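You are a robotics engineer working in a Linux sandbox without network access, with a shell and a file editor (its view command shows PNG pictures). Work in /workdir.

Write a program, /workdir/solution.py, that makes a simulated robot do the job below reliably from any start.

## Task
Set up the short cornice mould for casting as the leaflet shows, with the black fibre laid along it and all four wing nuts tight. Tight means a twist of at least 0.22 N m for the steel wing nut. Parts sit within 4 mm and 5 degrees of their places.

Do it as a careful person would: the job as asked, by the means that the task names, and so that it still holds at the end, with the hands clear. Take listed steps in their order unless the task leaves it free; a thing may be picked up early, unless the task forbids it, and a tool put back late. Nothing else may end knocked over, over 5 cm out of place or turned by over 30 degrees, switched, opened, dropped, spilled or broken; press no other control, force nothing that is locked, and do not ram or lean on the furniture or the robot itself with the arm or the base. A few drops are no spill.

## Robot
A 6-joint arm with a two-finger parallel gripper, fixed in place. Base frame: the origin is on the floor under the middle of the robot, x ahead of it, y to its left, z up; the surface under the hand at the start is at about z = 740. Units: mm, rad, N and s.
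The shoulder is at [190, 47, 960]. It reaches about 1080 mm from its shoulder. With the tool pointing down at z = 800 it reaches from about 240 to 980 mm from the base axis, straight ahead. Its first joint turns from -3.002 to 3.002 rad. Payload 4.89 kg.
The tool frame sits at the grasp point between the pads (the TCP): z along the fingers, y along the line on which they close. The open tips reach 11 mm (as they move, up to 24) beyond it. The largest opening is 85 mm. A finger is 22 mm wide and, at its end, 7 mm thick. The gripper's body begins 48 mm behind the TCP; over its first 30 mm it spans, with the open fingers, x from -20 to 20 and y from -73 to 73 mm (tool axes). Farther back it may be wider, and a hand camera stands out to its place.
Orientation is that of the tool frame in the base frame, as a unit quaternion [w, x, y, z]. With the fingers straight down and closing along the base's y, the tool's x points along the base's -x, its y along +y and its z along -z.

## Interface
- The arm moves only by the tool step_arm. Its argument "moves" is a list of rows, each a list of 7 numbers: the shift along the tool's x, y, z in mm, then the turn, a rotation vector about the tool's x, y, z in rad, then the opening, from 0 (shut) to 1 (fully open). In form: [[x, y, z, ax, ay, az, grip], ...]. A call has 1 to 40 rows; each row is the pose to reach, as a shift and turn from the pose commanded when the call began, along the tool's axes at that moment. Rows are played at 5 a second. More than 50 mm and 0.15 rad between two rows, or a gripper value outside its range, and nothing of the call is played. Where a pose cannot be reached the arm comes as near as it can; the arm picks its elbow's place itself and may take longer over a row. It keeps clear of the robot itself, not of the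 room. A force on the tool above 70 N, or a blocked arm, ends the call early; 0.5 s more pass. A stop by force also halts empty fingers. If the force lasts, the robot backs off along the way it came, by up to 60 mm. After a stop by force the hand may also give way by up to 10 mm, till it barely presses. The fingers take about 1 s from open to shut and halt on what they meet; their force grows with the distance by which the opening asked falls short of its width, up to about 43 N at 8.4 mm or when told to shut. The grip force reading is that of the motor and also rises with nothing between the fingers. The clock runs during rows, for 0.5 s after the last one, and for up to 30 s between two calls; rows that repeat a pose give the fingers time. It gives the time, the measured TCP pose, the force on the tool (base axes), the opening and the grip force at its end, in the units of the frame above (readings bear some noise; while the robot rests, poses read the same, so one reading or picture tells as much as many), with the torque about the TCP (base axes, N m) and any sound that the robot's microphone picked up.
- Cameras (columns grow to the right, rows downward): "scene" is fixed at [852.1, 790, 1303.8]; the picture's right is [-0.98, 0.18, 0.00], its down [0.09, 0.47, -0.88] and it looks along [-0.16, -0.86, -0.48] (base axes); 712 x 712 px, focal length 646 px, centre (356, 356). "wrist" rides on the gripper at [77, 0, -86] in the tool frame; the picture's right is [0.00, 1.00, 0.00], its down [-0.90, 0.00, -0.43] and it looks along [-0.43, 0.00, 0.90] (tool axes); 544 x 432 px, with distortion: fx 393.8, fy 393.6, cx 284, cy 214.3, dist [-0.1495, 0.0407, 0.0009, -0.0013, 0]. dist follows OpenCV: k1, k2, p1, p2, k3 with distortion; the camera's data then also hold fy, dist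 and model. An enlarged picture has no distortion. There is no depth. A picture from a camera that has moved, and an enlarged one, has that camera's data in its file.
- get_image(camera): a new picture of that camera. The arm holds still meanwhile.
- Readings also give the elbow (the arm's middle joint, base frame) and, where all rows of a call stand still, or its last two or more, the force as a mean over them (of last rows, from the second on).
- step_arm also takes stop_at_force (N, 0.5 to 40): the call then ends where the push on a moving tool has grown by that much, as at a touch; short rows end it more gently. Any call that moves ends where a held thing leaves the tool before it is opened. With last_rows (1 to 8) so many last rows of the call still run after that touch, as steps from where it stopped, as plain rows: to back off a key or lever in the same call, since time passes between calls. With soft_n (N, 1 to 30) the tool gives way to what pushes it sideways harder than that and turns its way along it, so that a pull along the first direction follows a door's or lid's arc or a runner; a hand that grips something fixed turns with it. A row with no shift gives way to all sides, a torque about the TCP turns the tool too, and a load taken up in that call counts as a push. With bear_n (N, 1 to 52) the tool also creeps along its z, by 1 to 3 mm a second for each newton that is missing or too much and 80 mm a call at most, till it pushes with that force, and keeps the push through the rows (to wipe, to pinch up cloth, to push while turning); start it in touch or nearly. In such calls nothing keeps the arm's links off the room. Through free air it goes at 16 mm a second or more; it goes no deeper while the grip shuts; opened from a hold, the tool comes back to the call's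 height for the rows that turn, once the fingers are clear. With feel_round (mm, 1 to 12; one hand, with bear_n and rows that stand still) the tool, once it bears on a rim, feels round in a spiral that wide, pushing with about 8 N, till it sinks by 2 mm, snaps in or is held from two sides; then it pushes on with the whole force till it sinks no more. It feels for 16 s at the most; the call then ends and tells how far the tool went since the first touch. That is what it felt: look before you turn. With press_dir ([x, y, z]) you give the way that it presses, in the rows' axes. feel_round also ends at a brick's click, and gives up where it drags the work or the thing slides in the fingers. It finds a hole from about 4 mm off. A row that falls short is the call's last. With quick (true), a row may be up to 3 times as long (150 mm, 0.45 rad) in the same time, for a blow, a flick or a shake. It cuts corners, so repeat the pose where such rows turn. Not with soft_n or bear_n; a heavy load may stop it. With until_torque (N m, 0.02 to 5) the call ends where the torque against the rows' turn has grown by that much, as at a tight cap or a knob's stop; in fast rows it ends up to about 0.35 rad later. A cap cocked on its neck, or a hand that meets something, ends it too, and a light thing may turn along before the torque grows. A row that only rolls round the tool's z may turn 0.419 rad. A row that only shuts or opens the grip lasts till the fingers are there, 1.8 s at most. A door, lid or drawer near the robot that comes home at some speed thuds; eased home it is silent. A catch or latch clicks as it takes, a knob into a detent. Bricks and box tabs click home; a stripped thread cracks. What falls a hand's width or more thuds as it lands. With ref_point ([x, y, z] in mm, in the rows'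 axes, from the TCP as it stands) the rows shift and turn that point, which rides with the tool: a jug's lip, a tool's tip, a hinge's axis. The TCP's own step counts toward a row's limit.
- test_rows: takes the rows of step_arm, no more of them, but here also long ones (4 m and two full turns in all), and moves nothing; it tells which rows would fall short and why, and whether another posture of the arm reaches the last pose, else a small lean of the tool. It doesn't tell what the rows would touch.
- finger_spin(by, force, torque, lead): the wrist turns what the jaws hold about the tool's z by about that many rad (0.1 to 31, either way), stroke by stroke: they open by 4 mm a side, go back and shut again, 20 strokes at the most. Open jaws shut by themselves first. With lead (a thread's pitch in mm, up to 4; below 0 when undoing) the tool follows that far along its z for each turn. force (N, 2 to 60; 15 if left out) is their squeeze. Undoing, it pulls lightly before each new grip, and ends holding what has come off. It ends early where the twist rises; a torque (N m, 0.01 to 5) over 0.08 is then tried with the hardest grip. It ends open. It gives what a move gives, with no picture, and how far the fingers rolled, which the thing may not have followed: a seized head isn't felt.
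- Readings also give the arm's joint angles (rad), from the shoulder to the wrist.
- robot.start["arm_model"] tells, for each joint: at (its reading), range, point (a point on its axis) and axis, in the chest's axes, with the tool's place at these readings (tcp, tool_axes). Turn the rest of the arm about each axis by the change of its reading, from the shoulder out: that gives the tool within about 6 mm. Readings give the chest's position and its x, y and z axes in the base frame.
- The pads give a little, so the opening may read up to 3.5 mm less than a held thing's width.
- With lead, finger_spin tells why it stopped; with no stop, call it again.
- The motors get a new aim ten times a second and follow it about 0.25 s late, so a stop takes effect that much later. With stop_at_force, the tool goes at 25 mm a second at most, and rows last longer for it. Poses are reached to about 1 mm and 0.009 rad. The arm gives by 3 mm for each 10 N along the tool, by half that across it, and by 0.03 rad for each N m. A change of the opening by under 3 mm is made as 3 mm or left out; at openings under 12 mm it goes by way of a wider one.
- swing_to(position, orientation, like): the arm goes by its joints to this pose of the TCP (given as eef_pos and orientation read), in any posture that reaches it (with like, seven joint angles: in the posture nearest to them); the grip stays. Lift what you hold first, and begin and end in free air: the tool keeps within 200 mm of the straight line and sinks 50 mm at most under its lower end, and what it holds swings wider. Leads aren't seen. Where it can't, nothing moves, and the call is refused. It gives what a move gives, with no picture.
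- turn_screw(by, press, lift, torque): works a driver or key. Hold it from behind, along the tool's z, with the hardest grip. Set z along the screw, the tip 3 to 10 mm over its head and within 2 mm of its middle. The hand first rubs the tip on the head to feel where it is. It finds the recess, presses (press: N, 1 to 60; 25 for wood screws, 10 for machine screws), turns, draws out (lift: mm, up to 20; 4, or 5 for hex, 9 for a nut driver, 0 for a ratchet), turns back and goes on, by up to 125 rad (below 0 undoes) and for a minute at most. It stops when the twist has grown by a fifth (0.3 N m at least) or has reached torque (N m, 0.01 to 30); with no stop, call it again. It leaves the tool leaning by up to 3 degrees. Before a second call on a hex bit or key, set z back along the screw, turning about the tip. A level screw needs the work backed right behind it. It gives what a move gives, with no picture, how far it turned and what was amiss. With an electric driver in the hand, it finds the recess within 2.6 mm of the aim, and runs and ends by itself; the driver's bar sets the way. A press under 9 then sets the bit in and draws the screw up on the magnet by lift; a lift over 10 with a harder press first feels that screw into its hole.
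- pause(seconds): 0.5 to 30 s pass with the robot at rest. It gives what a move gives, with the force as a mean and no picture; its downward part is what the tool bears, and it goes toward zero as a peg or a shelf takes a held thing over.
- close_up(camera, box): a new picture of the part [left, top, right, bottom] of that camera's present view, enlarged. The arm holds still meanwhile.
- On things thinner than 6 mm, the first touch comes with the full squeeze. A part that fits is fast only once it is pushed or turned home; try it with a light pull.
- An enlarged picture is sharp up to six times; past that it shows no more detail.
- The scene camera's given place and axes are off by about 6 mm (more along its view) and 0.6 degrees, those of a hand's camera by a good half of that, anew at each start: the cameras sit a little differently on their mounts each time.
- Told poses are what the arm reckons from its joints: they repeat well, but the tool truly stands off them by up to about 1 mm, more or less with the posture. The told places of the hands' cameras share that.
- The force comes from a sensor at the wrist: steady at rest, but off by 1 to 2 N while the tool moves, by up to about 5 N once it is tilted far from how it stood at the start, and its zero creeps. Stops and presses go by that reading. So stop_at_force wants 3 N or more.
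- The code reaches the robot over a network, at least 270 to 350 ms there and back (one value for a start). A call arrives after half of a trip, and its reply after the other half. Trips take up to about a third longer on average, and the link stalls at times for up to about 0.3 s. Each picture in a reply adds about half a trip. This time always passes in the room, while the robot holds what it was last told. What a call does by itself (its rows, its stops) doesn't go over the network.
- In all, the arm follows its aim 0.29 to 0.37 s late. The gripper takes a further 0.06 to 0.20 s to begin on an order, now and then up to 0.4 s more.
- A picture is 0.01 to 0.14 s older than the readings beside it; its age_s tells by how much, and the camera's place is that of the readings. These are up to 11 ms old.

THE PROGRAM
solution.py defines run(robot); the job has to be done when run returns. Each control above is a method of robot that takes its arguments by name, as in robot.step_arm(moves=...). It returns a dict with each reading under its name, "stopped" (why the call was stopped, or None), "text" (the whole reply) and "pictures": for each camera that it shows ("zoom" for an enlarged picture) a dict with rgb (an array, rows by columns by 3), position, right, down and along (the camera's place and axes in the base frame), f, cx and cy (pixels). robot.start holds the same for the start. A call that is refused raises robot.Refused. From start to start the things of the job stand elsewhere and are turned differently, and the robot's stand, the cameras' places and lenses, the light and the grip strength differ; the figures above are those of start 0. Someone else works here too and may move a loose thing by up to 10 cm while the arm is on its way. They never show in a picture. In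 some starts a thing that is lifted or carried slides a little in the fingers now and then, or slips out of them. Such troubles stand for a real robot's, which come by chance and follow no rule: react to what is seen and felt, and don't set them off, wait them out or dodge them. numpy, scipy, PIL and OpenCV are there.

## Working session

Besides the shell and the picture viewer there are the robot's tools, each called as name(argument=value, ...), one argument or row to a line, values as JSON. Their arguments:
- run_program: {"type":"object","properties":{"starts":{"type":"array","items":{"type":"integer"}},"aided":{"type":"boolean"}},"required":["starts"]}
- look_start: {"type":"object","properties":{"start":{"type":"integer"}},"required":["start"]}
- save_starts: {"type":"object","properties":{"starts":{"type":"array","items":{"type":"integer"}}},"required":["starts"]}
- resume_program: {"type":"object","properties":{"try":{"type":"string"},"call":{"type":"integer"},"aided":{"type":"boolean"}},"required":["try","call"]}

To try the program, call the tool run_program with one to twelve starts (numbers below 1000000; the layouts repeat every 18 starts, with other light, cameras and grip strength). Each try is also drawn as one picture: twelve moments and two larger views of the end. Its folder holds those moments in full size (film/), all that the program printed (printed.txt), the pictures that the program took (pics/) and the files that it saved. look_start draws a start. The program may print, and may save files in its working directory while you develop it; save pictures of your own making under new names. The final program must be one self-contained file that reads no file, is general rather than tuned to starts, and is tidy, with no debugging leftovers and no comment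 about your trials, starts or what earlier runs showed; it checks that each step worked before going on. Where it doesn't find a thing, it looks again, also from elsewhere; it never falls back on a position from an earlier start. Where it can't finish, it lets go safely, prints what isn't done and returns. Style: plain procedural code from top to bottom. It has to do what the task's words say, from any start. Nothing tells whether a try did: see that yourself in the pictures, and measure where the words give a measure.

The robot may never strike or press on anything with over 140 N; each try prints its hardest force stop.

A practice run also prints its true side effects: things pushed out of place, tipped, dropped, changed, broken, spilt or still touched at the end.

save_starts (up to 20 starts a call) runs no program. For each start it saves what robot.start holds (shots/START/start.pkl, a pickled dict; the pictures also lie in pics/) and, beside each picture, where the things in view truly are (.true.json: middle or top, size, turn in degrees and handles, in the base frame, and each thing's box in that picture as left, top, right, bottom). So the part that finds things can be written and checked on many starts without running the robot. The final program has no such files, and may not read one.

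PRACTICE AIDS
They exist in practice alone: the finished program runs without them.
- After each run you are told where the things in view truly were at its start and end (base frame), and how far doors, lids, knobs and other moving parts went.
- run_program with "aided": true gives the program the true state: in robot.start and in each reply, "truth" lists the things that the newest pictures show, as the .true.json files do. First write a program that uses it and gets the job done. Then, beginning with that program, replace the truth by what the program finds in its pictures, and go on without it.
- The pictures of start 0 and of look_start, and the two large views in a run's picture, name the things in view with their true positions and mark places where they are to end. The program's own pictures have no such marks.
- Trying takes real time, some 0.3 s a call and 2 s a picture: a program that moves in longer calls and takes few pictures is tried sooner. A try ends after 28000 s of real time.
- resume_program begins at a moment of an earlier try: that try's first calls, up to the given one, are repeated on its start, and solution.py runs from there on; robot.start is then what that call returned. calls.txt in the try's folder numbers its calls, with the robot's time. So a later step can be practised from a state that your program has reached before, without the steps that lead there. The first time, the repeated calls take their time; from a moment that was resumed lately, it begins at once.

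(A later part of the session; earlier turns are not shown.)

View /tmp/v1.png

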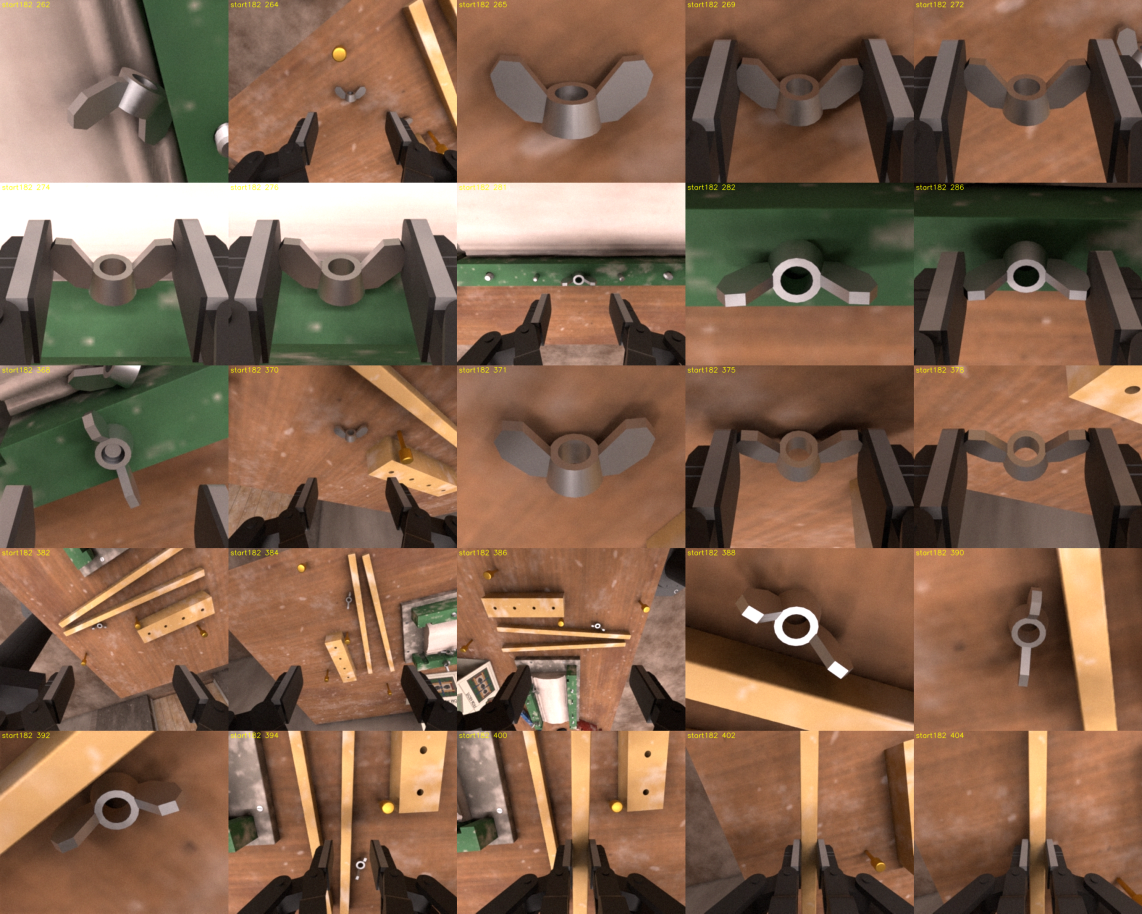

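```bash
cd /workdir && cat t13.py t40.py; cat src/b_shapes.py src/f_move.py; ls runs/*_start{2,20,38,56,74,92,110,128,146,164}/ -d 2>/dev/null
```

```text
from dev import *
from v1 import picfile
g=load('k'); globals().update({k:v for k,v in g.items() if not k.startswith('__')})
np.set_printoptions(suppress=True, precision=2, linewidth=250)
def state(run,tag):
    return pickle.load(open(sorted(glob.glob(f'runs/{run}/state_*{tag}*.pkl'))[-1],'rb'))
def getview(run,call,cell):
    f=picfile(run,call); j=json.load(open(f.replace('.png','.json'))); j['rgb']=cv2.imread(f)[:,:,::-1]
    v=as_view(j,camera_frame(j)@cell.correction); v['tool']=camera_frame(j)@inverse(cell.mount); return v
if __name__=='__main__':
    ims=[]
    for run,calls,tag in (('028_start2',(155,),'left_fibre'),('026_start2',(556,558,580,582),'left_fibre')):
        cell,places,n=state(run,tag)
        for c in calls:
            v=getview(run,c,cell)
            for sx in (-1,1):
              for sy in (-1,1):
                gr=chart(cell.bed.pose@shift(sx*158,sy*68,42),(14,14),0.1); u,d=project(v,gr.points)
                if not in_picture(v,u).all(): continue
                im=np.clip(sample(v['rgb'],u)*1.7,0,255).astype(np.uint8)
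                for y in (60,65,67,):
                    r=int(140+(sy*y-sy*68)*10); im[r,::6]=(0,255,255)
                for x in (151,165):
                    r=int(140+(sx*x-sx*158)*10); im[::6,r]=(0,255,255)
                ims.append(im)
    sheet(ims,'/tmp/v.png',4)
from t13 import *
import collections
for run,tag,kind in (('041_start148','0922','stop'),('041_start135','1469','pin')):
    cell,places,n=state(run,tag)
    for thing in [t for t in cell.things if t.kind==kind and not t.placed]:
        P=inverse(cell.bed.pose)@thing.pose
        print(run,P[:3,3],P[:3,0],P[:3,2],'base',thing.pose[:3,3],'reach',np.linalg.norm((thing.pose[:3,3]-cell.pivots[0])[:2]))
        others=surroundings(cell,thing,floor=-3); why=collections.Counter(); best=[]
        for grasp in grasps(thing,True):
            tool=closing_pose(cell,thing,grasp); j=solve(cell,tool)
            if j is None: why['unreach']+=1; continue
            c=clearance(cell,tool,grasp.width+5,others[:-1],j)
            if c<0.8:
                hit=[t.kind for t in cell.things if t is not thing and clearance(cell,tool,grasp.width+5,bulk(t),j)<0.8]
                why['hit '+','.join(sorted(set(hit)))]+=1; best.append((round(c,1),hit,round(grasp.cost,1),round(grasp.width))); continue
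            why['ok' if pick_cost(cell,thing,tool,grasp.width,others[:-1]) else 'cost']+=1
        print(why); print(sorted(best,reverse=True)[:5]); print(bool(plan_pick(cell,thing,None,True)))

# ---------------------------------------------------------------- shapes
# A shape lists straight edges (ends and the normals of the two faces), rings
# (centre, axis, radius, hollow), cones (two centres, two radii), the points that
# span a rounded body, and the boxes (low and high corner) that fill it.

def prism(outline, axis, low, high):
    """Outward edges of an anticlockwise outline drawn out along an axis."""
    u, v, w = np.roll(np.eye(3), -axis - 1, axis=0)
    bends = [a * u + b * v for a, b in outline]
    edges = []
    for before, here, after in zip(np.roll(bends, 1, 0), bends, np.roll(bends, -1, 0)):
        side, last = unit(np.cross(after - here, w)), unit(np.cross(here - before, w))
        edges.append((here + low * w, after + low * w, side, -w))
        edges.append((here + high * w, after + high * w, side, w))
        if np.cross(last, side) @ w > 0:
            edges.append((here + low * w, here + high * w, last, side))
    return edges


def rectangle(a, b):
    return [(-a, -b), (a, -b), (a, b), (-a, b)]


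def mirrored(half):
    """An outline from its right half, given from bottom to top."""
    return list(half) + [(-a, b) for a, b in reversed(half)]


def box(x, y, z):
    """Corners of a box; a single number stands for a span from minus to plus."""
    return np.array([(-s, s) if np.isscalar(s) else sorted(s) for s in (x, y, z)], float).T


def corners(boxes):
    picks = np.indices((2, 2, 2)).reshape(3, -1).T
    return boxes[:, picks, [0, 1, 2]]


def shape(edges=(), rings=(), cones=(), boxes=(), body=()):
    return {"edges": np.array(edges, float).reshape(-1, 4, 3), "rings": list(rings), "cones": list(cones),
            "body": np.array(body, float), "boxes": np.array(boxes, float).reshape(-1, 2, 3)}


def point(x, y, z):
    return np.array([x, y, z], float)


SIDES = (-1, 1)
STUD_X, STUD_Y, STUD_TOP = 108.3, 75.0, 48.0
PEG_X, GROOVE_X, NOTCH_Y, PIN_Y = 50.0, 157.1, 41.1, 20.0
PLATE, RULE_TOP, NOTCH_Z, BRIDGE_TOP = 18.0, 42.0, 36.0, 30.0
STUDS = [point(a * STUD_X, b * STUD_Y, STUD_TOP) for a in SIDES for b in SIDES]
WING = [(7.3, 1.2), (12.1, 1.9), (19.1, 9.0), (20.6, 15.1), (18.0, 19.1), (12.9, 18.7), (6.2, 9.3)]
WING_TIPS = np.array([(side * 20.6, 0, 15.1) for side in SIDES])
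# A wad's oval cross-sections: x, slant, y, half width, z, half height.
OVALS = [(-36.7, -1.1, -0.5, 7.5, 5.1, 2.8), (-32.4, -0.9, -1.8, 15.0, 5.4, 7.6), (-21.7, 3.5, -0.1, 20.1, 3.4, 20.1),
         (-7.5, 4.7, 0.1, 22.2, 4.3, 17.7), (6.2, 3.3, -0.6, 19.2, 3.3, 19.4), (26.6, 4.1, -1.9, 7.3, 10.4, 8.3),
         (36.5, 0.9, -0.2, 3.9, 5.5, 2.1)]
TEARDROP = [(x + side * slant, y + side * width) for side in SIDES for x, slant, y, width, _, _ in OVALS[::-side]]
SLOPE = point(0, np.cos(np.pi / 3), np.sin(np.pi / 3))
SHEET = [point(a * 210, 0, 6) + b * SLOPE for a, b in ((-1, 0), (1, 0), (1, 300), (-1, 300))]

SHAPES = {
    "bed": shape(
        prism(rectangle(200, 100), 2, -PLATE, 0),
        [(s, EZ, 3.2, False) for s in STUDS]
        + [(point(a * 190.8, b * 50, 0.1), EZ, 4.0, False) for a in SIDES for b in SIDES],
        [(s * (1, 1, 0), s - EZ, 3.9, 3.9) for s in STUDS],
        [box(200, 100, (-PLATE, 0))] + [box(150, y, (0, z)) for y, z in ((59, 17), (48, 22), (36, 27), (22, 31.5))]
        + [box(4, 4, (-STUD_TOP, 0)) + s for s in STUDS]),
    "rule": shape(
        prism(mirrored([(180, -15), (180, 15), (164, 15), (164, 8), (150.3, 8), (150.3, 15)]),
              2, 0, RULE_TOP),
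        [(point(a * STUD_X, 0, z), n * EZ, 4.6, True) for a in SIDES for z, n in ((RULE_TOP, 1), (0, -1))]
        + [(point(a * PEG_X, 0, 54), EZ, 2.1, False) for a in SIDES],
        [(point(a * PEG_X, 0, RULE_TOP), point(a * PEG_X, 0, 53), 3, 3) for a in SIDES],
        [box(150.3, 15, (0, RULE_TOP)), box(180, (-15, 8), (0, RULE_TOP))]
        + [box((a * 164, a * 180), 15, (0, RULE_TOP)) for a in SIDES]
        + [box(3, 3, (RULE_TOP, 54)) + a * PEG_X * EX for a in SIDES]),
    "grooves": shape(
        [(point(a * x, y, RULE_TOP), point(a * u, v, RULE_TOP), EZ, EZ) for a in SIDES
         for x, y, u, v in ((150.3, 14, 150.3, 9), (151.3, 8, 163, 8), (164, 9, 164, 14))]),
    "stop": shape(
        prism([(b, a) for a, b in reversed(mirrored(
            [(65, 0), (65, 48), (49.3, 48), (49.3, NOTCH_Z), (32.9, NOTCH_Z), (32.9, 48)]))], 1, -6, 6),
        boxes=[box(65, 6, (0, NOTCH_Z)), box(33, 6, (0, 48))]
        + [box((a * 49, a * 65), 6, (0, 48)) for a in SIDES]),
    "lath": shape(prism(rectangle(174, 7), 2, 0, 20), boxes=[box(174, 7, (0, 20))]),
    "bridge": shape(
        prism([(b, a) for a, b in reversed(mirrored(
            [(60, 16), (60, 0), (87, 0), (87, BRIDGE_TOP)]))], 1, -9, 9),
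        [(point(a * x, 0, z), n * EZ, r, True) for a in SIDES for x, r, low in ((STUD_Y, 3.8, 0), (PIN_Y, 3.2, 16))
         for z, n in ((BRIDGE_TOP, 1), (low, -1))],
        boxes=[box(87, 9, (16, BRIDGE_TOP))] + [box((a * 60, a * 87), 9, (0, 16)) for a in SIDES]),
    "pin": shape(
        rings=[(47 * EZ, EZ, 6.5, False), (32 * EZ, -EZ, 6.9, False), (0 * EZ, -EZ, 2.8, False)],
        cones=[(0 * EZ, 32 * EZ, 3, 3), (32 * EZ, 46 * EZ, 7, 7)],
        boxes=[box(3, 3, (0, 32)), box(7, 7, (32, 47))]),
    "nut": shape(
        [e for a in SIDES for e in prism([(z, a * x) for x, z in WING[::-a]], 1, -1.5, 1.5)],
        [(0 * EZ, -EZ, 7.5, False), (0 * EZ, -EZ, 4.2, True), (9.4 * EZ, EZ, 6.2, False), (9.4 * EZ, EZ, 4.2, True)],
        [(0 * EZ, 9.4 * EZ, 7.5, 6.2)],
        [box(6.5, 6.5, (0, 9.4))] + [box((a * 6, a * 20.6), 1.5, (2, 19)) for a in SIDES]),
    "wad": shape(
        body=[(x + slant * np.cos(a), y + width * np.cos(a), np.clip(z + height * np.sin(a), 0.5, 19.5))
              for x, slant, y, width, z, height in OVALS for a in np.arange(12) * np.pi / 6],
        boxes=[box((-36, 22), 12, (0, 15)), box((-26, 6), 19, (0, 12)), box((-24, 10), 13, (0, 19)),
               box((22, 37), 6, (0, 12))]),
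    "rack": shape(prism(rectangle(85, 21), 2, 0, 40), boxes=[box(85, 21, (0, 40))]),
    "berth": shape(boxes=[box(330, (135, 450), (-PLATE, 120)), box(330, (200, 450), (-PLATE, 270))]),
    "leaflet": shape(
        [(a, b, -SLOPE * EY, EZ) for a, b in zip(SHEET, np.roll(SHEET, -1, 0))],
        boxes=[box(211, (0, 220), (0, 6))]
        + [box(211, (y, y + 16), (y * 1.73, y * 1.73 + 26)) for y in range(0, 150, 10)] + [box(20, (100, 220), (0, 200))]),
}

# ---------------------------------------------------------------- keeping clear of things
# A solid is a 5 x 3 array: a box's centre, its half sizes and its three axes.

def solids(pose, boxes):
    axes = np.broadcast_to(pose[:3, :3].T, (len(boxes), 3, 3))
    return np.concatenate([carry(pose, boxes.mean(1))[:, None], np.diff(boxes, axis=1) / 2, axes], 1)


def bulk(thing):
    return solids(thing.pose, SHAPES[thing.kind]["boxes"])


def extents(bodies):
    return np.einsum("nk,nkj->nj", bodies[:, 1], abs(bodies[:, 2:]))


def gap(ones, others, most=30.0):
    """The least room between two sets of solids; below zero where they overlap."""
    if not len(ones) or not len(others):
        return most
    rough = abs(ones[:, None, 0] - others[None, :, 0]) - extents(ones)[:, None] - extents(others)[None]
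    first, second = np.nonzero(rough.max(2) < most)
    if not len(first):
        return most
    a, b = ones[first], others[second]
    crossed = np.cross(a[:, 2:, None], b[:, None, 2:]).reshape(-1, 9, 3)
    axes = np.concatenate([a[:, 2:], b[:, 2:], crossed / (np.linalg.norm(crossed, axis=2, keepdims=True) + 1e-9)], 1)
    room = abs(axes @ (a[:, 0] - b[:, 0])[..., None])
    for body in (a, b):
        room = room - abs(axes @ body[:, 2:].transpose(0, 2, 1)) @ body[:, 1, :, None]
    room = np.where(abs(axes).sum(2) > 0.5, room[..., 0], -1e3)
    return min(most, room.max(1).min())


def surroundings(cell, *but, floor=0):
    """The solids of all known things, but for those named and the one in the hand."""
    bodies = [solids(pose, boxes) for pose, boxes, _ in blockers(cell, cell.held, *but)]
    return np.concatenate(bodies + [slab(cell.table + floor)])


def slab(top):
    return solids(shift(0, 0, top), box(2000, 2000, (-200, 0))[None])


def wrist_solids(cell, tool, joints):
    """The arm's last links, with a berth round them."""
    _, forearm, aside, elbow, hand = cell.links
    link = frame(tool[:3, 3] - hand * tool[:3, 2], turn(EZ * joints[0]) @ turn(EY * (joints[1] + joints[2] - joints[3])))
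    return np.concatenate([solids(tool, box(46, 46, (-150, -305))[None]),
                           solids(link, np.array([box((-165, 0), 50, 50), box((-160, -45), (-185, 60), 55)])),
                           solids(link @ shift(-elbow, -aside, 0) @ spin(EY, joints[3]), box(45, 50, (-forearm, 0))[None])])


def clearance(cell, tool, opening, others, joints=None):
    bodies = solids(tool, hand_boxes(opening))
    if joints is not None:
        bodies = np.concatenate([bodies, wrist_solids(cell, tool, joints)])
    return gap(bodies, others)


def joint_path(cell, start, goal):
    """Tool poses, a row apart, along a straight line in the joints. A loaded hand goes at half speed."""
    count, step = 1, 22 if cell.held else 45
    while True:
        angles = np.linspace(start, goal, count + 1)
        poses = [forward(cell, joints)[0] for joints in angles]
        stride = max(max(d / step, a / 0.138) for d, a in map(apart, poses, poses[1:]))
        if stride <= 1:
            return list(zip(poses[1:], angles[1:]))
        count = max(count + 1, int(count * stride))


def carried(cell, tool, opening, joints=None):
    """The solids of the hand, of its load and, where joint angles are given, of the wrist."""
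    bodies = [solids(tool, hand_boxes(opening))]
    if cell.held:
        bodies.append(solids(tool @ inverse(cell.grasp), SHAPES[cell.held.kind]["boxes"]))
    if joints is not None:
        bodies.append(wrist_solids(cell, tool, joints))
    return np.concatenate(bodies)


def lowest(bodies):
    return (bodies[:, 0, 2] - extents(bodies)[:, 2]).min()


def way_out(cell, tool, joints, back, height):
    """Joint angles by which the tool leaves a pose: back along its fingers, then straight up to a height."""
    stops, backed = [joints], tool @ shift(0, 0, -back)
    lift = max(0, height - backed[2, 3])
    count = int(lift / 110) + 1
    for k in range(not back, count + 1):
        angles = solve(cell, moved(backed, EZ * lift * k / count), 0)
        if angles is None:
            angles = stops[-1] - np.array([0, 0.35, -0.3, -0.05, 0, 0]) * lift / count / 200
        stops.append(np.r_[angles[:5], joints[5] + wrap(angles[5] - joints[5])])
    return stops


def route(cell, goal, opening):
    """A path to a tool pose that clears all that is known, and whatever else may stand on the table; or None."""
    others = surroundings(cell)
    first, last = solve(cell, cell.aim, 0), solve(cell, goal, 0)
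    first = cell.joints.copy() if first is None else first
    first[5] = cell.joints[5] + wrap(first[5] - cell.joints[5])

    def room(tool, joints):
        bodies = carried(cell, tool, max(opening, cell.width), joints)
        return np.array([gap(bodies, others), lowest(bodies) - cell.table - CRUISE + 30])

    needed = np.minimum(22, np.minimum(room(cell.aim, first), room(goal, last)) - 1)
    low, best = min(cell.aim[2, 3], goal[2, 3]), (-np.inf, None)
    for back in (0, 120):
        for rise, draw_in in ((0, 0), (40, 0), (90, 0), (150, 0), (150, 1), (240, 0), (300, 1), (420, 0), (420, 1)):
            out, home = way_out(cell, cell.aim, first, back, low + rise), way_out(cell, goal, last, back, low + rise)
            stops = out + [(out[-1] + home[-1]) / 2 + (0, -0.35, 0.4, 0.05, 0, 0)] * draw_in + home[::-1]
            path = [step for a, b in zip(stops, stops[1:]) if abs(a - b).max() > 0.01 for step in joint_path(cell, a, b)]
            if not all(off_body(joints) for _, joints in path[2:-1]):
                continue
            least = np.min([needed] + [room(*step) for step in path[:-1]], axis=0)
            if least[0] >= min(needed[0], 10) and (least - needed).min() > best[0]:
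                best = (least - needed).min(), [pose for pose, _ in path[:-1]] + [goal]
            if best[0] >= 0:
                return best[1]
    print('    route short by', best[0], needed)  #dbg
    return best[1]


def reckon(cell):
    """After stops the commanded pose is known only roughly. In free air the tool shows where it is."""
    distance, angle = apart(cell.aim, cell.tool)
    if distance > 2.5 or angle > 0.015: print('    drift', round(distance, 1), round(1000 * angle))  #dbg
    cell.aim = blend(cell.aim, cell.tool, 1 - 1 / max(distance, angle / 0.007, 1.33))


def travel(cell, goal, opening=None):
    """Go to a pose through free air; returns whether the tool got there."""
    reckon(cell)
    path = solve(cell, goal, 0) is not None and route(cell, goal, cell.opening if opening is None else opening)
    if not path:
        return False
    arrived = play(cell, path + [goal] * 2, opening)
    reckon(cell)
    return arrived and apart(cell.tool, goal)[0] < 15


CRUISE = 75.0
SIGHT = np.array([-0.3, 0.0, 0.954])


def vantage(cell, target, distance, roll=None, lean=None):
    """A free tool pose from which the hand camera sees a point, steeply unless a lean is asked."""
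    target, eye = np.asarray(target, float), cell.mount[:3, 3]
    outward = unit((target - cell.pivots[0]) * (1, 1, 0))
    others, options = surroundings(cell), []
    for tilt in (0, 0.25, 0.5, 0.75):
        for nod in (0, 0.3) if lean is None else (lean,):
            for yaw in np.arange(24) * np.pi / 12:
                axes = turn(np.cross(outward, EZ) * tilt) @ turn(EZ * yaw) @ DOWN[:3, :3] @ turn(EY * nod)
                for far in distance * np.array([1, 1.3, 1.7]):
                    tool = frame(target - axes @ (eye + far * SIGHT), axes)
                    joints = solve(cell, tool)
                    if joints is not None:
                        slant = tilt if lean is not None else np.arccos(-axes[2] @ unit(SIGHT))
                        effort = 0.12 * abs(joints - cell.joints).sum() if roll is None else abs(joints[5] - roll)
                        options.append((2 * slant + effort + 1.5 * far / distance, tool, joints))
    for _, tool, joints in sorted(options, key=lambda option: option[0]):
        if clearance(cell, tool, cell.width, others, joints) >= 30 and not screened(cell, tool, target):
            return tool
    return None


def screened(cell, tool, target):
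    """Whether the leaflet stands between the hand camera and a point."""
    eye = (tool @ cell.mount)[:3, 3]
    for thing in cell.things:
        back = inverse(thing.pose)
        if thing.kind == "leaflet" and hidden(carry(back, eye), carry(back, [target]), SHAPES["leaflet"]["boxes"])[0]:
            return True
    return False
runs/022_start20/
runs/025_start2/
runs/026_start2/
runs/027_start2/
runs/028_start2/
runs/029_start2/
runs/033_start74/
runs/036_start20/
runs/040_start128/
runs/041_start146/
runs/044_start164/
```

```bash
cd /workdir && ls runs/040_start128/*.pkl | head -30; cat src/d_arm.py; cat x_dev.py
```

```text
runs/040_start128/state_0046_far_side_rule.pkl
runs/040_start128/state_0065_near_side_rule.pkl
runs/040_start128/state_0085_far_left_wing_nut.pkl
runs/040_start128/state_0220_far_right_wing_nut.pkl
runs/040_start128/state_0329_near_left_wing_nut.pkl
runs/040_start128/state_0445_near_right_wing_nut.pkl
runs/040_start128/state_0552_left_end_stop.pkl
runs/040_start128/state_0578_right_end_stop.pkl
runs/040_start128/state_0598_left_fibre_wad.pkl
runs/040_start128/state_0624_middle_fibre_wad.pkl
runs/040_start128/state_0662_right_fibre_wad.pkl
runs/040_start128/state_0748_far_lath.pkl
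runs/040_start128/state_0768_near_lath.pkl
runs/040_start128/state_0787_left_bridge.pkl
runs/040_start128/state_0809_right_bridge.pkl
runs/040_start128/state_0833_far_left_pin.pkl
runs/040_start128/state_0858_near_left_pin.pkl
runs/040_start128/state_0881_far_right_pin.pkl
runs/040_start128/state_0905_near_right_pin.pkl

# ---------------------------------------------------------------- the arm

TABLE = 740.0
JOINTS = [0, 1, 3, 4, 5, 6]
JOINT_ROOM = np.array([0.1, 0.1, 0.16, 0.1, 0.3, 0.08])
DOWN = frame(axes=np.diag([-1.0, 1.0, -1.0]))


def connect(robot):
    """The program's record of the robot and of what it has seen."""
    start, model = robot.start, robot.start["arm_model"]
    chest = frame(start["chest position"], np.array(start["chest axes"]).T)
    home = chest @ frame(model["tcp"], Rotation.from_matrix(np.array(model["tool_axes"]).T).as_matrix())
    cell = SimpleNamespace(
        robot=robot, home=home, aim=home, opening=85.0,
        zero=np.array(model["at"])[JOINTS], limits=np.array(model["range"])[JOINTS],
        pivots=carry(chest, np.array(model["point"])[JOINTS]),
        axes=unit(np.array(model["axis"])[JOINTS] @ chest[:3, :3].T),
        lens=start["pictures"]["wrist"], correction=np.eye(4), table=TABLE, held=None, grasp=None, things=[],
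        before=[], shaken=False)
    cell.mount = inverse(home) @ camera_frame(cell.lens)
    upright, pivots, _ = forward(cell, np.zeros(6))
    cell.links = (*np.diff(pivots[1:4, 2]), pivots[4, 1] - pivots[0, 1], pivots[5, 0] - pivots[4, 0],
                  upright[1, 3] - pivots[4, 1])
    note(cell, start)
    return cell


def note(cell, reply):
    w, x, y, z = reply["orientation"]
    cell.tool = frame(reply["eef_pos"], Rotation.from_quat([x, y, z, w]).as_matrix())
    cell.joints = np.array(reply["joint angles"])[JOINTS]
    cell.width = reply["grip_width"]
    cell.squeeze = reply["gripper_force"]  #dbg
    cell.force = np.array(reply.get("mean force", reply["force"]), float)
    cell.moment = np.array(reply["moment"], float)
    cell.stopped = reply["stopped"]
    cell.text = reply["text"]
    return reply


def forward(cell, joints):
    """The tool's pose, and the joints' points and axes, at these joint angles."""
    pose, pivots, axes = np.eye(4), [], []
    for pivot, axis, change in zip(cell.pivots, cell.axes, joints - cell.zero):
        pivots.append(pose[:3, :3] @ pivot + pose[:3, 3])
        axes.append(pose[:3, :3] @ axis)
        rotation = cv2.Rodrigues(axis * change)[0]
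        pose = pose @ frame(pivot - rotation @ pivot, rotation)
    return pose @ cell.home, np.array(pivots), np.array(axes)


def solve(cell, goal, spare=1.0):
    """Joint angles for a tool pose with the elbow up; None if it is out of reach."""
    upper, lower, aside, elbow, hand = cell.links
    x, z = goal[:3, 0], goal[:3, 2]
    wrist = goal[:3, 3] - hand * z - cell.pivots[0]
    radius = math.hypot(wrist[0], wrist[1])
    if radius < 200 + 80 * spare:
        return None
    first = math.atan2(wrist[1], wrist[0]) - math.asin(aside / radius)
    outward, sideways = np.array([[math.cos(first), math.sin(first), 0], [-math.sin(first), math.cos(first), 0]])
    pitch = math.atan2(-z @ outward, -z[2])
    out, up = wrist @ outward - elbow * math.cos(pitch), wrist[2] + elbow * math.sin(pitch)
    bend = (out ** 2 + up ** 2 - upper ** 2 - lower ** 2) / (2 * upper * lower)
    if abs(bend) >= 1:
        return None
    third = math.acos(bend)
    second = math.atan2(out, up) - math.atan2(lower * math.sin(third), upper + lower * bend)
    back = math.sin(pitch) * EZ - math.cos(pitch) * outward
    joints = np.array([first, second, third, second + third - pitch, math.acos(np.clip(z @ sideways, -1, 1)),
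                       math.atan2(-goal[:3, 1] @ back, x @ back)])
    room = np.minimum(joints - cell.limits[:, 0], cell.limits[:, 1] - joints) - spare * JOINT_ROOM
    return joints if not spare or room.min() > 0 and off_body(joints) else None


def off_body(joints):
    """Whether the arm stays clear of the robot's body at these joint angles."""
    return -1.85 < joints[0] < min(2.1, 1.8 + 1.6 * joints[1]) and joints[4] < 2.6


def play(cell, poses, opening=None, **options):
    """Play tool poses as rows; returns whether all of them were run."""
    if opening is not None:
        cell.opening = float(np.clip(opening, 0, 85))
    for first in range(0, len(poses), 40):
        part = poses[first:first + 40]
        steps = [inverse(cell.aim) @ pose for pose in part]
        rows = [np.r_[step[:3, 3], turn_of(step), cell.opening / 85].tolist() for step in steps]
        try:
            note(cell, cell.robot.step_arm(moves=rows, **options))
        except cell.robot.Refused as refusal:
            print("A move was refused:", refusal)
            return False
        distance, angle = apart(cell.tool, part[-1])
        failed = cell.stopped or "out of reach" in cell.text and (distance > 8 or angle > 0.08)
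        if "out of reach" in cell.text: print('    REACH', round(distance, 1), round(angle, 2), cell.joints)  #dbg
        if failed or "bear_n" in options:
            cell.aim = halted([cell.aim] + part, cell.tool) if "row's line" in cell.text else cell.tool
            return not failed
        cell.aim = part[-1]
    return True


def halted(poses, tool):
    """The pose on a path that is nearest to where the tool has stopped."""
    def coordinates(pose):
        return np.r_[pose[:3, 3] - tool[:3, 3], 100 * turn_of(pose @ inverse(tool))]

    nearest = []
    for a, b in zip(poses, poses[1:]):
        here, way = coordinates(a), coordinates(b) - coordinates(a)
        share = np.clip(-here @ way / (way @ way + 1e-9), 0, 1)
        nearest.append((np.linalg.norm(here + share * way), blend(a, b, share)))
    return min(nearest, key=lambda pair: pair[0])[1]


def line(start, goal, step=40.0, angle=0.12):
    distance, turned = apart(start, goal)
    count = int(max(1, np.ceil(distance / step), np.ceil(turned / angle)))
    return [blend(start, goal, k / count) for k in range(1, count + 1)]


def go(cell, goal, opening=None, step=40.0, **options):
    return play(cell, line(cell.aim, goal, step) + [goal], opening, **options)


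def jaws(cell, opening):
    play(cell, [cell.aim] * 3, opening)


def trim(cell, goal, spot=(0, 0, 0)):
    """In free air, bring a point that rides with the tool as near to its goal as the arm's steps allow."""
    for _ in range(3):
        twist = np.round(turn_of(goal @ inverse(cell.tool)) / ANGLE_STEP * 0.85) * ANGLE_STEP
        reached = frame(cell.tool[:3, 3], turn(twist) @ cell.tool[:3, :3])
        offset = np.round((carry(goal, spot) - carry(reached, spot)) * 0.9)
        if not offset.any() and not twist.any():
            break
        better = frame(cell.aim[:3, 3] + offset, turn(twist) @ cell.aim[:3, :3])
        play(cell, line(cell.aim, better) + [better] * 2)


ANGLE_STEP = np.radians(0.5)


def tip(opening):
    """How far the finger tips reach beyond the TCP."""
    return np.sqrt(57.5 ** 2 - (opening / 2 - 5.5) ** 2) - 33


def hand_boxes(opening):
    half, end = opening / 2, tip(opening)
    boxes = [box(20, 43, (-48, -100)), box(38, 38, (-100, -190)), box((-56, -30), 18, (-82, -125)),
             box((60, 98), 16, (-83, -117)), box((30, 70), 8, (-100, -130))]
    for side in SIDES:
        boxes += [box(11, (side * half, side * (half + 7.5)), (end, end - 38)),
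                  box(8, (side * half, side * (half + 14)), (end - 6, end - 38)),
                  box(15, (side * half, side * (half + 31)), (end - 38, end - 58)),
                  box(20, (side * 10, side * max(half + 31, 64)), (end - 58, -92))]
    return np.array(boxes)


# ---------------------------------------------------------------- pictures

def camera_frame(picture):
    axes = np.array([picture["right"], picture["down"], picture["along"]]).T
    return frame(picture["position"], Rotation.from_matrix(axes).as_matrix())


def as_view(picture, eye):
    rgb = np.ascontiguousarray(picture["rgb"])
    return {"rgb": rgb, "soft": cv2.GaussianBlur(rgb.astype(np.float32), (0, 0), 0.8), "eye": eye,
            "f": picture["f"], "centre": np.array([picture["cx"], picture["cy"]]) - 0.5, "blockers": []}


def raw_pixels(cell, tool, points):
    """Where points lie in the hand camera's plain picture."""
    local = carry(inverse(tool @ cell.mount @ cell.correction), points)
    flat = local[:, :2] / np.maximum(local[:, 2:], 1)
    square = np.minimum(np.sum(flat ** 2, 1, keepdims=True), 1.5)
    k1, k2 = cell.lens["dist"][:2]
    return flat * (1 + k1 * square + k2 * square ** 2) * cell.lens["f"] + (cell.lens["cx"], cell.lens["cy"])


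def look(cell, points=None, margin=8.0):
    """An undistorted picture of the hand camera, enlarged to these points if any are given."""
    size = np.array(cell.lens["rgb"].shape[1::-1], float)
    low, high = np.zeros(2), size
    if points is not None:
        points = np.atleast_2d(points)
        pixels = np.clip(raw_pixels(cell, cell.tool, points), 0, size)
        distance = np.linalg.norm(points.mean(0) - (cell.tool @ cell.mount)[:3, 3])
        span = np.ptp(pixels, axis=0) + 2 * margin * cell.lens["f"] / distance
        span = size * np.clip((span / size).max(), 1 / 6, 1)
        low = np.clip((pixels.min(0) + pixels.max(0) - span) / 2, 0, size - span)
        high = low + span
    reply = cell.robot.close_up(camera="wrist", box=[int(round(v)) for v in (*low, *high)])
    picture = reply["pictures"]["zoom"]
    told = camera_frame(picture)
    cell.tool = told @ inverse(cell.mount)
    view = as_view(picture, told @ cell.correction)
    view["tool"] = cell.tool
    view["blockers"] = [(cell.tool, hand_boxes(cell.width)[5:], 1.5)]
    return view


# ---- dev wrapper
import pickle, os, json, time, traceback
np.set_printoptions(suppress=True, precision=1, linewidth=250)
class Proxy:
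    def __init__(s, robot, n=0): s.r=robot; s.n=n; s.start=robot.start; s.Refused=robot.Refused; s.t=0
    def __getattr__(s, name):
        f=getattr(s.r,name)
        def call(**k):
            if s.n>2300: raise Until
            s.n+=1; r=f(**k); s.t=r.get('time_s',s.t)
            if name=='close_up': print('      [pic',s.n,']',end='')
            if r.get('stopped') and 'stop_at_force' not in k and 'until_torque' not in k: print('    STOPPED',s.n,r['stopped'])
            for l in r.get('text','').split('\n'):
                if 'sound' in l.lower() or 'heard' in l.lower() or 'thud' in l.lower(): print('    SOUND',s.n,l[:200])
            return r
        return call
CFG=json.load(open('/workdir/cfg.json'))
def save(cell,places,tag):
    r=cell.robot; cell.robot=None
    pickle.dump((cell,places,r.n),open(f'state_{r.n:04d}_{tag}.pkl','wb')); cell.robot=r
    print(f'== {tag} call {r.n} t={r.t:.0f} cpu={time.process_time():.0f}',flush=True)
class Until(Exception): pass
def checkpoint(cell,places,place):
    save(cell,places,place.name.replace(' ','_')); DROP['place']=place.name
    if place.name==CFG.get('until'): raise Until
DROP={'rng':None,'left':None,'done':set(),'place':'', 'held':None}
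_play=play
def play(cell, poses, opening=None, **options):
    if cell.held is not DROP['held']:
        DROP['held']=cell.held; DROP['left']=None
        if cell.held and DROP['place'] not in DROP['done'] and DROP['rng'].random()<CFG.get('drop',{}).get(cell.held.kind,0):
            DROP['left']=int(DROP['rng'].integers(*CFG.get('rows',(4,24))))
    if cell.held and DROP['left'] is not None and not options and opening is None:
        if DROP['left']<len(poses):
            k=DROP['left']; DROP['left']=None; DROP['done'].add(DROP['place']); was=cell.opening
            if k: _play(cell,poses[:k])
            print('    INJECT',cell.held.kind,(inverse(cell.bed.pose)@cell.tool@inverse(cell.grasp))[:3,3])
            _play(cell,[poses[k]]*2,min(85,cell.width+22)); _play(cell,[poses[k]]*3,was)
            return False
        DROP['left']-=len(poses)
    return _play(cell,poses,opening,**options)
_run=run; _connect=connect; _mould=mould; _prepare=prepare
def run(robot):
    global connect,mould,prepare
    if CFG.get('state'):
        cell,places,n=pickle.load(open(CFG['state'],'rb')); cell.robot=Proxy(robot,n); note(cell,robot.start)
        connect=lambda r:cell; mould=lambda:places; prepare=lambda c,p:True
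    if CFG.get('skip'):
        mould=lambda:[p for p in _mould() if p.kind not in CFG['skip']]
    DROP['rng']=np.random.default_rng(int(abs(sum(robot.start['eef_pos']))*10)+CFG.get('seed',0))
    import sys
    out=sys.stdout; sys.stdout=open('log.txt','w',buffering=1)
    try: _run(Proxy(robot))
    except Until: print('until')
    except Exception: print(traceback.format_exc())
    sys.stdout=out
    L=open('log.txt').read().split('\n')
    print('\n'.join(l.strip()[:60] for l in L[:-2] if any(k in l for k in ('LOST','Error','FAILED')))[-200:]); print(L[-2][:120])
```

```bash
cd /workdir && cat src/h_look.py | sed -n 95,265p; grep -n "^def " src/e_find.py src/c_fit.py
```

```text
    for nudge in (0, 60, -60):
        views += sweep(cell, nudge)
        cell.wood = wood_colour(cell.bed.pose, views)
        if cell.berth:
            pose, share = find_leaflet(cell, views)
            print('leaflet', (inverse(cell.bed.pose) @ pose)[:3, 3], share)  #dbg
            if share > 0.7:
                forget(cell, cell.berth)
                cell.berth = None
                new_thing(cell, "leaflet", pose)
        if gather(cell, views, whole_table(cell)):
            return


def orbit(cell, target, distance, points=None, margin=0):
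    """Pictures of a spot from three sides, enlarged to some points if any are given."""
    rolls = (2.1, 0, -2.1) if cell.joints[5] > 0 else (-2.1, 0, 2.1)
    return [look(cell, points, margin) for roll in rolls if visit(cell, target, distance, roll, -0.2)]


def record_mould(cell):
    """Keep pictures of the mould, on which a wing nut that has fallen shows only as a change."""
    cell.before = [view for x in (-100, 100) for view in orbit(cell, carry(cell.bed.pose, (x, 0, 20)), 290)]


def mould_changes(cell, thing):
    views = [(look(cell), before) for before in cell.before if travel(cell, before["tool"], 85)]
    return [layer_of(view, novelty(view, before, cell.bed.pose[2, 3] + 25) * (0.3 + 0.7 * tint(cell, view, "nut")),
                     masks(cell, ("nut",), thing)) for view, before in views]


def searches(cell, thing):
    """Layers and grids in which to look for a thing: near where it was, on the mould, and all over the table."""
    spot, alike = np.r_[middle(thing)[:2], cell.table], masks(cell, lookalikes(thing.kind), thing)
    known = masks(cell, SHAPES, thing) if thing.kind == "nut" else alike
    yield layers(cell, orbit(cell, spot, 380), thing.kind, known), chart(frame(spot), (280, 280), 2.5)
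    if thing.kind == "nut" and cell.before:
        yield mould_changes(cell, thing), chart(cell.bed.pose @ shift(0, 0, -PLATE), (240, 140), 2.5)
    for nudge, left_out in ((0, known), (60, alike)):
        yield layers(cell, sweep(cell, nudge), thing.kind, left_out), whole_table(cell)


def sightings(cell, thing):
    """Poses at which a thing seems to lie, each looked at closely, with the share of its outline that was found."""
    length, cell.relief = np.ptp(skin(thing.kind), axis=0).max(), relief(cell, thing)
    for stack, grid in searches(cell, thing):
        for guess, score in suspects(cell, thing, stack, grid) if stack else ():
            print('    suspect', (inverse(cell.bed.pose) @ guess)[:3, 3], round(float(score), 2))  #dbg
            if score < 0.33:
                break
            points = carry(guess, skin(thing.kind))
            views = orbit(cell, points.mean(0), 170 + 0.5 * length, points, 15)
            if views:
                close = layers(cell, views, thing.kind, masks(cell, lookalikes(thing.kind), thing))
                yield recognise(cell, thing, guess, stack + close, views)


def look_again(cell, thing):
    """Find a thing anew that isn't where it was, or as it was; returns whether it was found."""
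    print('  look again', thing.kind)  #dbg
    rise(cell)
    best, (least, sure) = 0.0, {"wad": (0.5, 0.62), "nut": (0.72, 0.79), "pin": (0.6, 0.75)}.get(thing.kind, (0.66, 0.75))
    for pose, share in sightings(cell, thing):
        print('    seen', round(share, 2), (inverse(cell.bed.pose) @ pose)[:3, 3], 'up', np.round(pose[2, :3], 2).tolist(), 'yaw', round(np.degrees(heading((inverse(cell.bed.pose) @ pose)[:3, 0]))))  #dbg
        if share > best:
            best, found = share, pose
        if best > sure:
            break
    if best < least:
        forget(cell, thing)
        return False
    thing.pose, thing.odd, thing.examined = levelled(thing.kind, found), True, True
    return True


def levelled(kind, pose):
    """The pose set straight, where it is nearly so."""
    up = pose[:3, np.argmax(abs(pose[2, :3]))]
    slant = np.cross(up * np.sign(up[2]), EZ)
    if np.linalg.norm(slant) > {"wad": 0.15, "nut": 0.06, "pin": 0.03}.get(kind, 0.012):
        return pose
    centre = frame(carry(pose, skin(kind).mean(0)))
    return centre @ frame(axes=turn(slant)) @ inverse(centre) @ pose


def rise(cell):
    """Lift the hand, and what it holds, above all that stands on the table."""
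    height, others = max(0, cell.table + CRUISE + 10 - lowest(carried(cell, cell.aim, cell.width))), surroundings(cell)
    while height < 120 and gap(carried(cell, moved(cell.aim, height * EZ), cell.width), others) < 10:
        height += 10
    if height > 1:
        go(cell, above(cell, cell.aim, height), step=25)


def presence(cell, thing, view):
    """How far a picture shows a thing's colour where it should be; None if that spot is out of sight."""
    boxes = SHAPES[thing.kind]["boxes"]
    shares = np.linspace(0.15, 0.85, 9)[:, None, None]
    centres, lengths = boxes.mean(1), (boxes[:, 1] - boxes[:, 0]) * EX
    points = carry(thing.pose, (centres + (shares - 0.5) * lengths).reshape(-1, 3))
    pixels, depth = project(view, points)
    seen = in_sight(view, points, blockers(cell, thing), 1)
    if seen.sum() < max(4, 0.2 * len(points)):
        return None
    blur = int(4 * view["f"] / depth.mean()) + 1
    return sample(cv2.dilate(tint(cell, view, thing.kind), np.ones((blur, blur))), pixels[seen]).mean()


def strays(cell, view, target):
    """The loose things round a target that a picture shows not to be where they were."""
    near = [thing for thing in cell.things if thing.kind in COUNTS and not thing.placed and not thing.examined
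            and gap(bulk(thing), solids(frame(middle(target)), box(1, 1, 1)[None]), 200) < 170]
    levels = [(presence(cell, thing, view), thing) for thing in near]
    print('    presence', [(t.kind, round(float(v), 2)) for v, t in levels if v is not None and v < 0.6])  #dbg
    return [thing for level, thing in levels if level is not None and level < 0.25]


def refit(cell, thing, views):
    """Measure a thing that lies loose; returns whether the pictures show it as it was."""
    pose, share = settle(cell, thing.kind, thing.pose, views, (6, 3, 2, 1), thing)
    if thing.kind == "pin":
        free, better, _ = fit(SHAPES["pin"], thing.pose, views, (3, 3, 3, 0.1, 0.1, 0.1), (5, 3, 2, 1), blockers(cell, thing))
        if better > share + 0.08:
            pose, share = free, better
    print('    refit', thing.kind, round(share, 2), (inverse(thing.pose) @ pose)[:3, 3], 1000 * turn_of(inverse(thing.pose) @ pose))  #dbg
    if share > (0.65 if thing.kind == "wad" else 0.79):
        thing.pose = pose
        return True
    return thing.examined and share > 0.4 and apart(pose, thing.pose)[0] < 3


def sight_held(cell, view):
    """The pose in which a picture shows the held thing, which may have slid or swung between the pads."""
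    thing, closing = cell.held, abs(cell.grasp[:3, 1])
    form = SHAPES[thing.kind]
    if thing.kind == "wad" and closing[1] > 0.9:
        form = dict(form, body=form["body"] * (1, min(1, (cell.width + 2.5) / 42), 1))
    expected = cell.tool @ inverse(cell.grasp)
    expected = moved(expected, cell.depth_error * unit(expected[:3, 3] - view["eye"][:3, 3]))
    give = np.r_[0.6 + 4 * (1 - closing), 0.015 + 0.1 * closing + 0.15 * EZ * (thing.kind == "wad")]
    pose, share, _ = fit(form, expected, [view], give * 0.4, (2, 1, 0.6))
    pads = cell.tool @ shift(0, 0, tip(cell.width) - 10)
    for swing, reach in ((0, 4), (0, 9), (-0.12, 6), (0.12, 6), (-0.25, 6), (0.25, 6), (-0.4, 6), (0.4, 6)):
        if share < 0.85 and (thing.kind != "wad" or share < 0.5 and not swing):
            start = pads @ spin(EY, swing) @ inverse(pads) @ expected
            slid, better, _ = fit(form, start, [view], give, (reach, reach * 0.6, 2, 1, 0.6))
            if better > share + 0.07:
                pose, share = slid, better
    print('    in hand', thing.kind, round(share, 2), (inverse(expected) @ pose)[:3, 3], 1000 * turn_of(inverse(expected) @ pose), 'w', cell.width)  #dbg
    if apart(pose, expected)[0] > 2.6 or apart(pose, expected)[1] > 0.05: print('    SLID', thing.kind, cell.robot.n, round(share, 2), (pose - expected)[:3, 3], 1000 * turn_of(inverse(expected) @ pose))  #dbg
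    return pose if share > 0.45 else expected


def learn_depth(cell):
    """One picture tells a small thing's distance poorly: learn its error while the thing still rests."""
    cell.depth_error = 0.0
    if cell.held.kind in ("nut", "pin", "wad"):
        view = look(cell, outer_points(cell.held), 14)
        eye, resting_at = view["eye"][:3, 3], (cell.tool @ inverse(cell.grasp))[:3, 3]
        for _ in range(2):
            cell.depth_error = np.linalg.norm(sight_held(cell, view)[:3, 3] - eye) - np.linalg.norm(resting_at - eye)
        print('    depth error', cell.depth_error)  #dbg


def measure_grasp(cell, view=None):
    """Measure how the thing sits in the fingers."""
    thing = cell.held
    view = view or look(cell, outer_points(thing), 14)
    pose = sight_held(cell, view)
    thing.pose = moved(pose, -cell.depth_error * unit(pose[:3, 3] - view["eye"][:3, 3]))
    cell.grasp = inverse(thing.pose) @ cell.tool
src/e_find.py:7:def ramp(value, low, high):
src/e_find.py:11:def tint(cell, view, kind):
src/e_find.py:34:def covered(view, pose, boxes, grow=0.0):
src/e_find.py:45:def layer_of(view, evidence, known):
src/e_find.py:53:def layers(cell, views, kind, known):
src/e_find.py:66:def novelty(view, before, level):
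src/e_find.py:74:def support(stack, points):
src/e_find.py:85:def chart(place, half, pitch):
src/e_find.py:92:def footprint(grid, stack, levels, doubt=0.05):
src/e_find.py:107:def patches(grid, evidence, polygon, band, angles):
src/e_find.py:126:def peaks(grid, scores, turns, count, spacing):
src/e_find.py:136:def bed_guesses(view):
src/e_find.py:157:def wood_colour(bed, views):
src/e_find.py:172:def blockers(cell, *but):
src/e_find.py:177:def find_leaflet(cell, views):
src/e_find.py:194:def resting(kind, way):
src/e_find.py:201:def plan_view(kind):
src/e_find.py:217:def find_lying(cell, kind, views, grid, known):
src/e_find.py:231:def settle(cell, kind, pose, views, reaches, *but):
src/e_find.py:238:def grooved(cell, pose, views, *but):
src/e_find.py:247:def find_pin(cell, views, grid, known):
src/e_find.py:269:def masks(cell, kinds, *but):
src/e_find.py:274:def lookalikes(kind):
src/e_find.py:278:def find(cell, kind, views, grid):
src/e_find.py:291:def skin(kind):
src/e_find.py:305:def relief(cell, thing):
src/e_find.py:318:def map_spots(cell, points):
src/e_find.py:322:def coverage(cell, stack, points, poses):
src/e_find.py:330:def creases(view):
src/e_find.py:341:def wire(kind):
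src/e_find.py:353:def agreement(fields, parts, poses, slack=1.2):
src/e_find.py:370:def climb(merit, points, poses, strides):
src/e_find.py:386:def suspects(cell, thing, stack, grid):
src/e_find.py:404:def spaced(poses, centre, distance, most):
src/e_find.py:413:def recognise(cell, thing, guess, stack, views):
src/e_find.py:460:def upright(kind, pose):
src/e_find.py:465:def nearest_variant(kind, pose, other):
src/e_find.py:472:def misfit(kind, pose, other):
src/c_fit.py:4:def project(view, points):
src/c_fit.py:11:def rays(view, pixels):
src/c_fit.py:16:def on_level(view, pixels, z):
src/c_fit.py:21:def in_picture(view, pixels, margin=0):
src/c_fit.py:26:def sample(image, pixels):
src/c_fit.py:32:def hidden(eye, points, boxes, grow=0.0):
src/c_fit.py:43:def in_sight(view, points, blockers, grow=0.0):
src/c_fit.py:53:def outline(form, eye, spacing):
src/c_fit.py:91:def find_edges(form, pose, view, reach, blockers):
src/c_fit.py:122:def edge_terms(edge, pose, mount):
src/c_fit.py:135:def fit(form, pose, views, give, reaches=(4, 2, 1), blockers=(), mount_give=None, axes=None):
```

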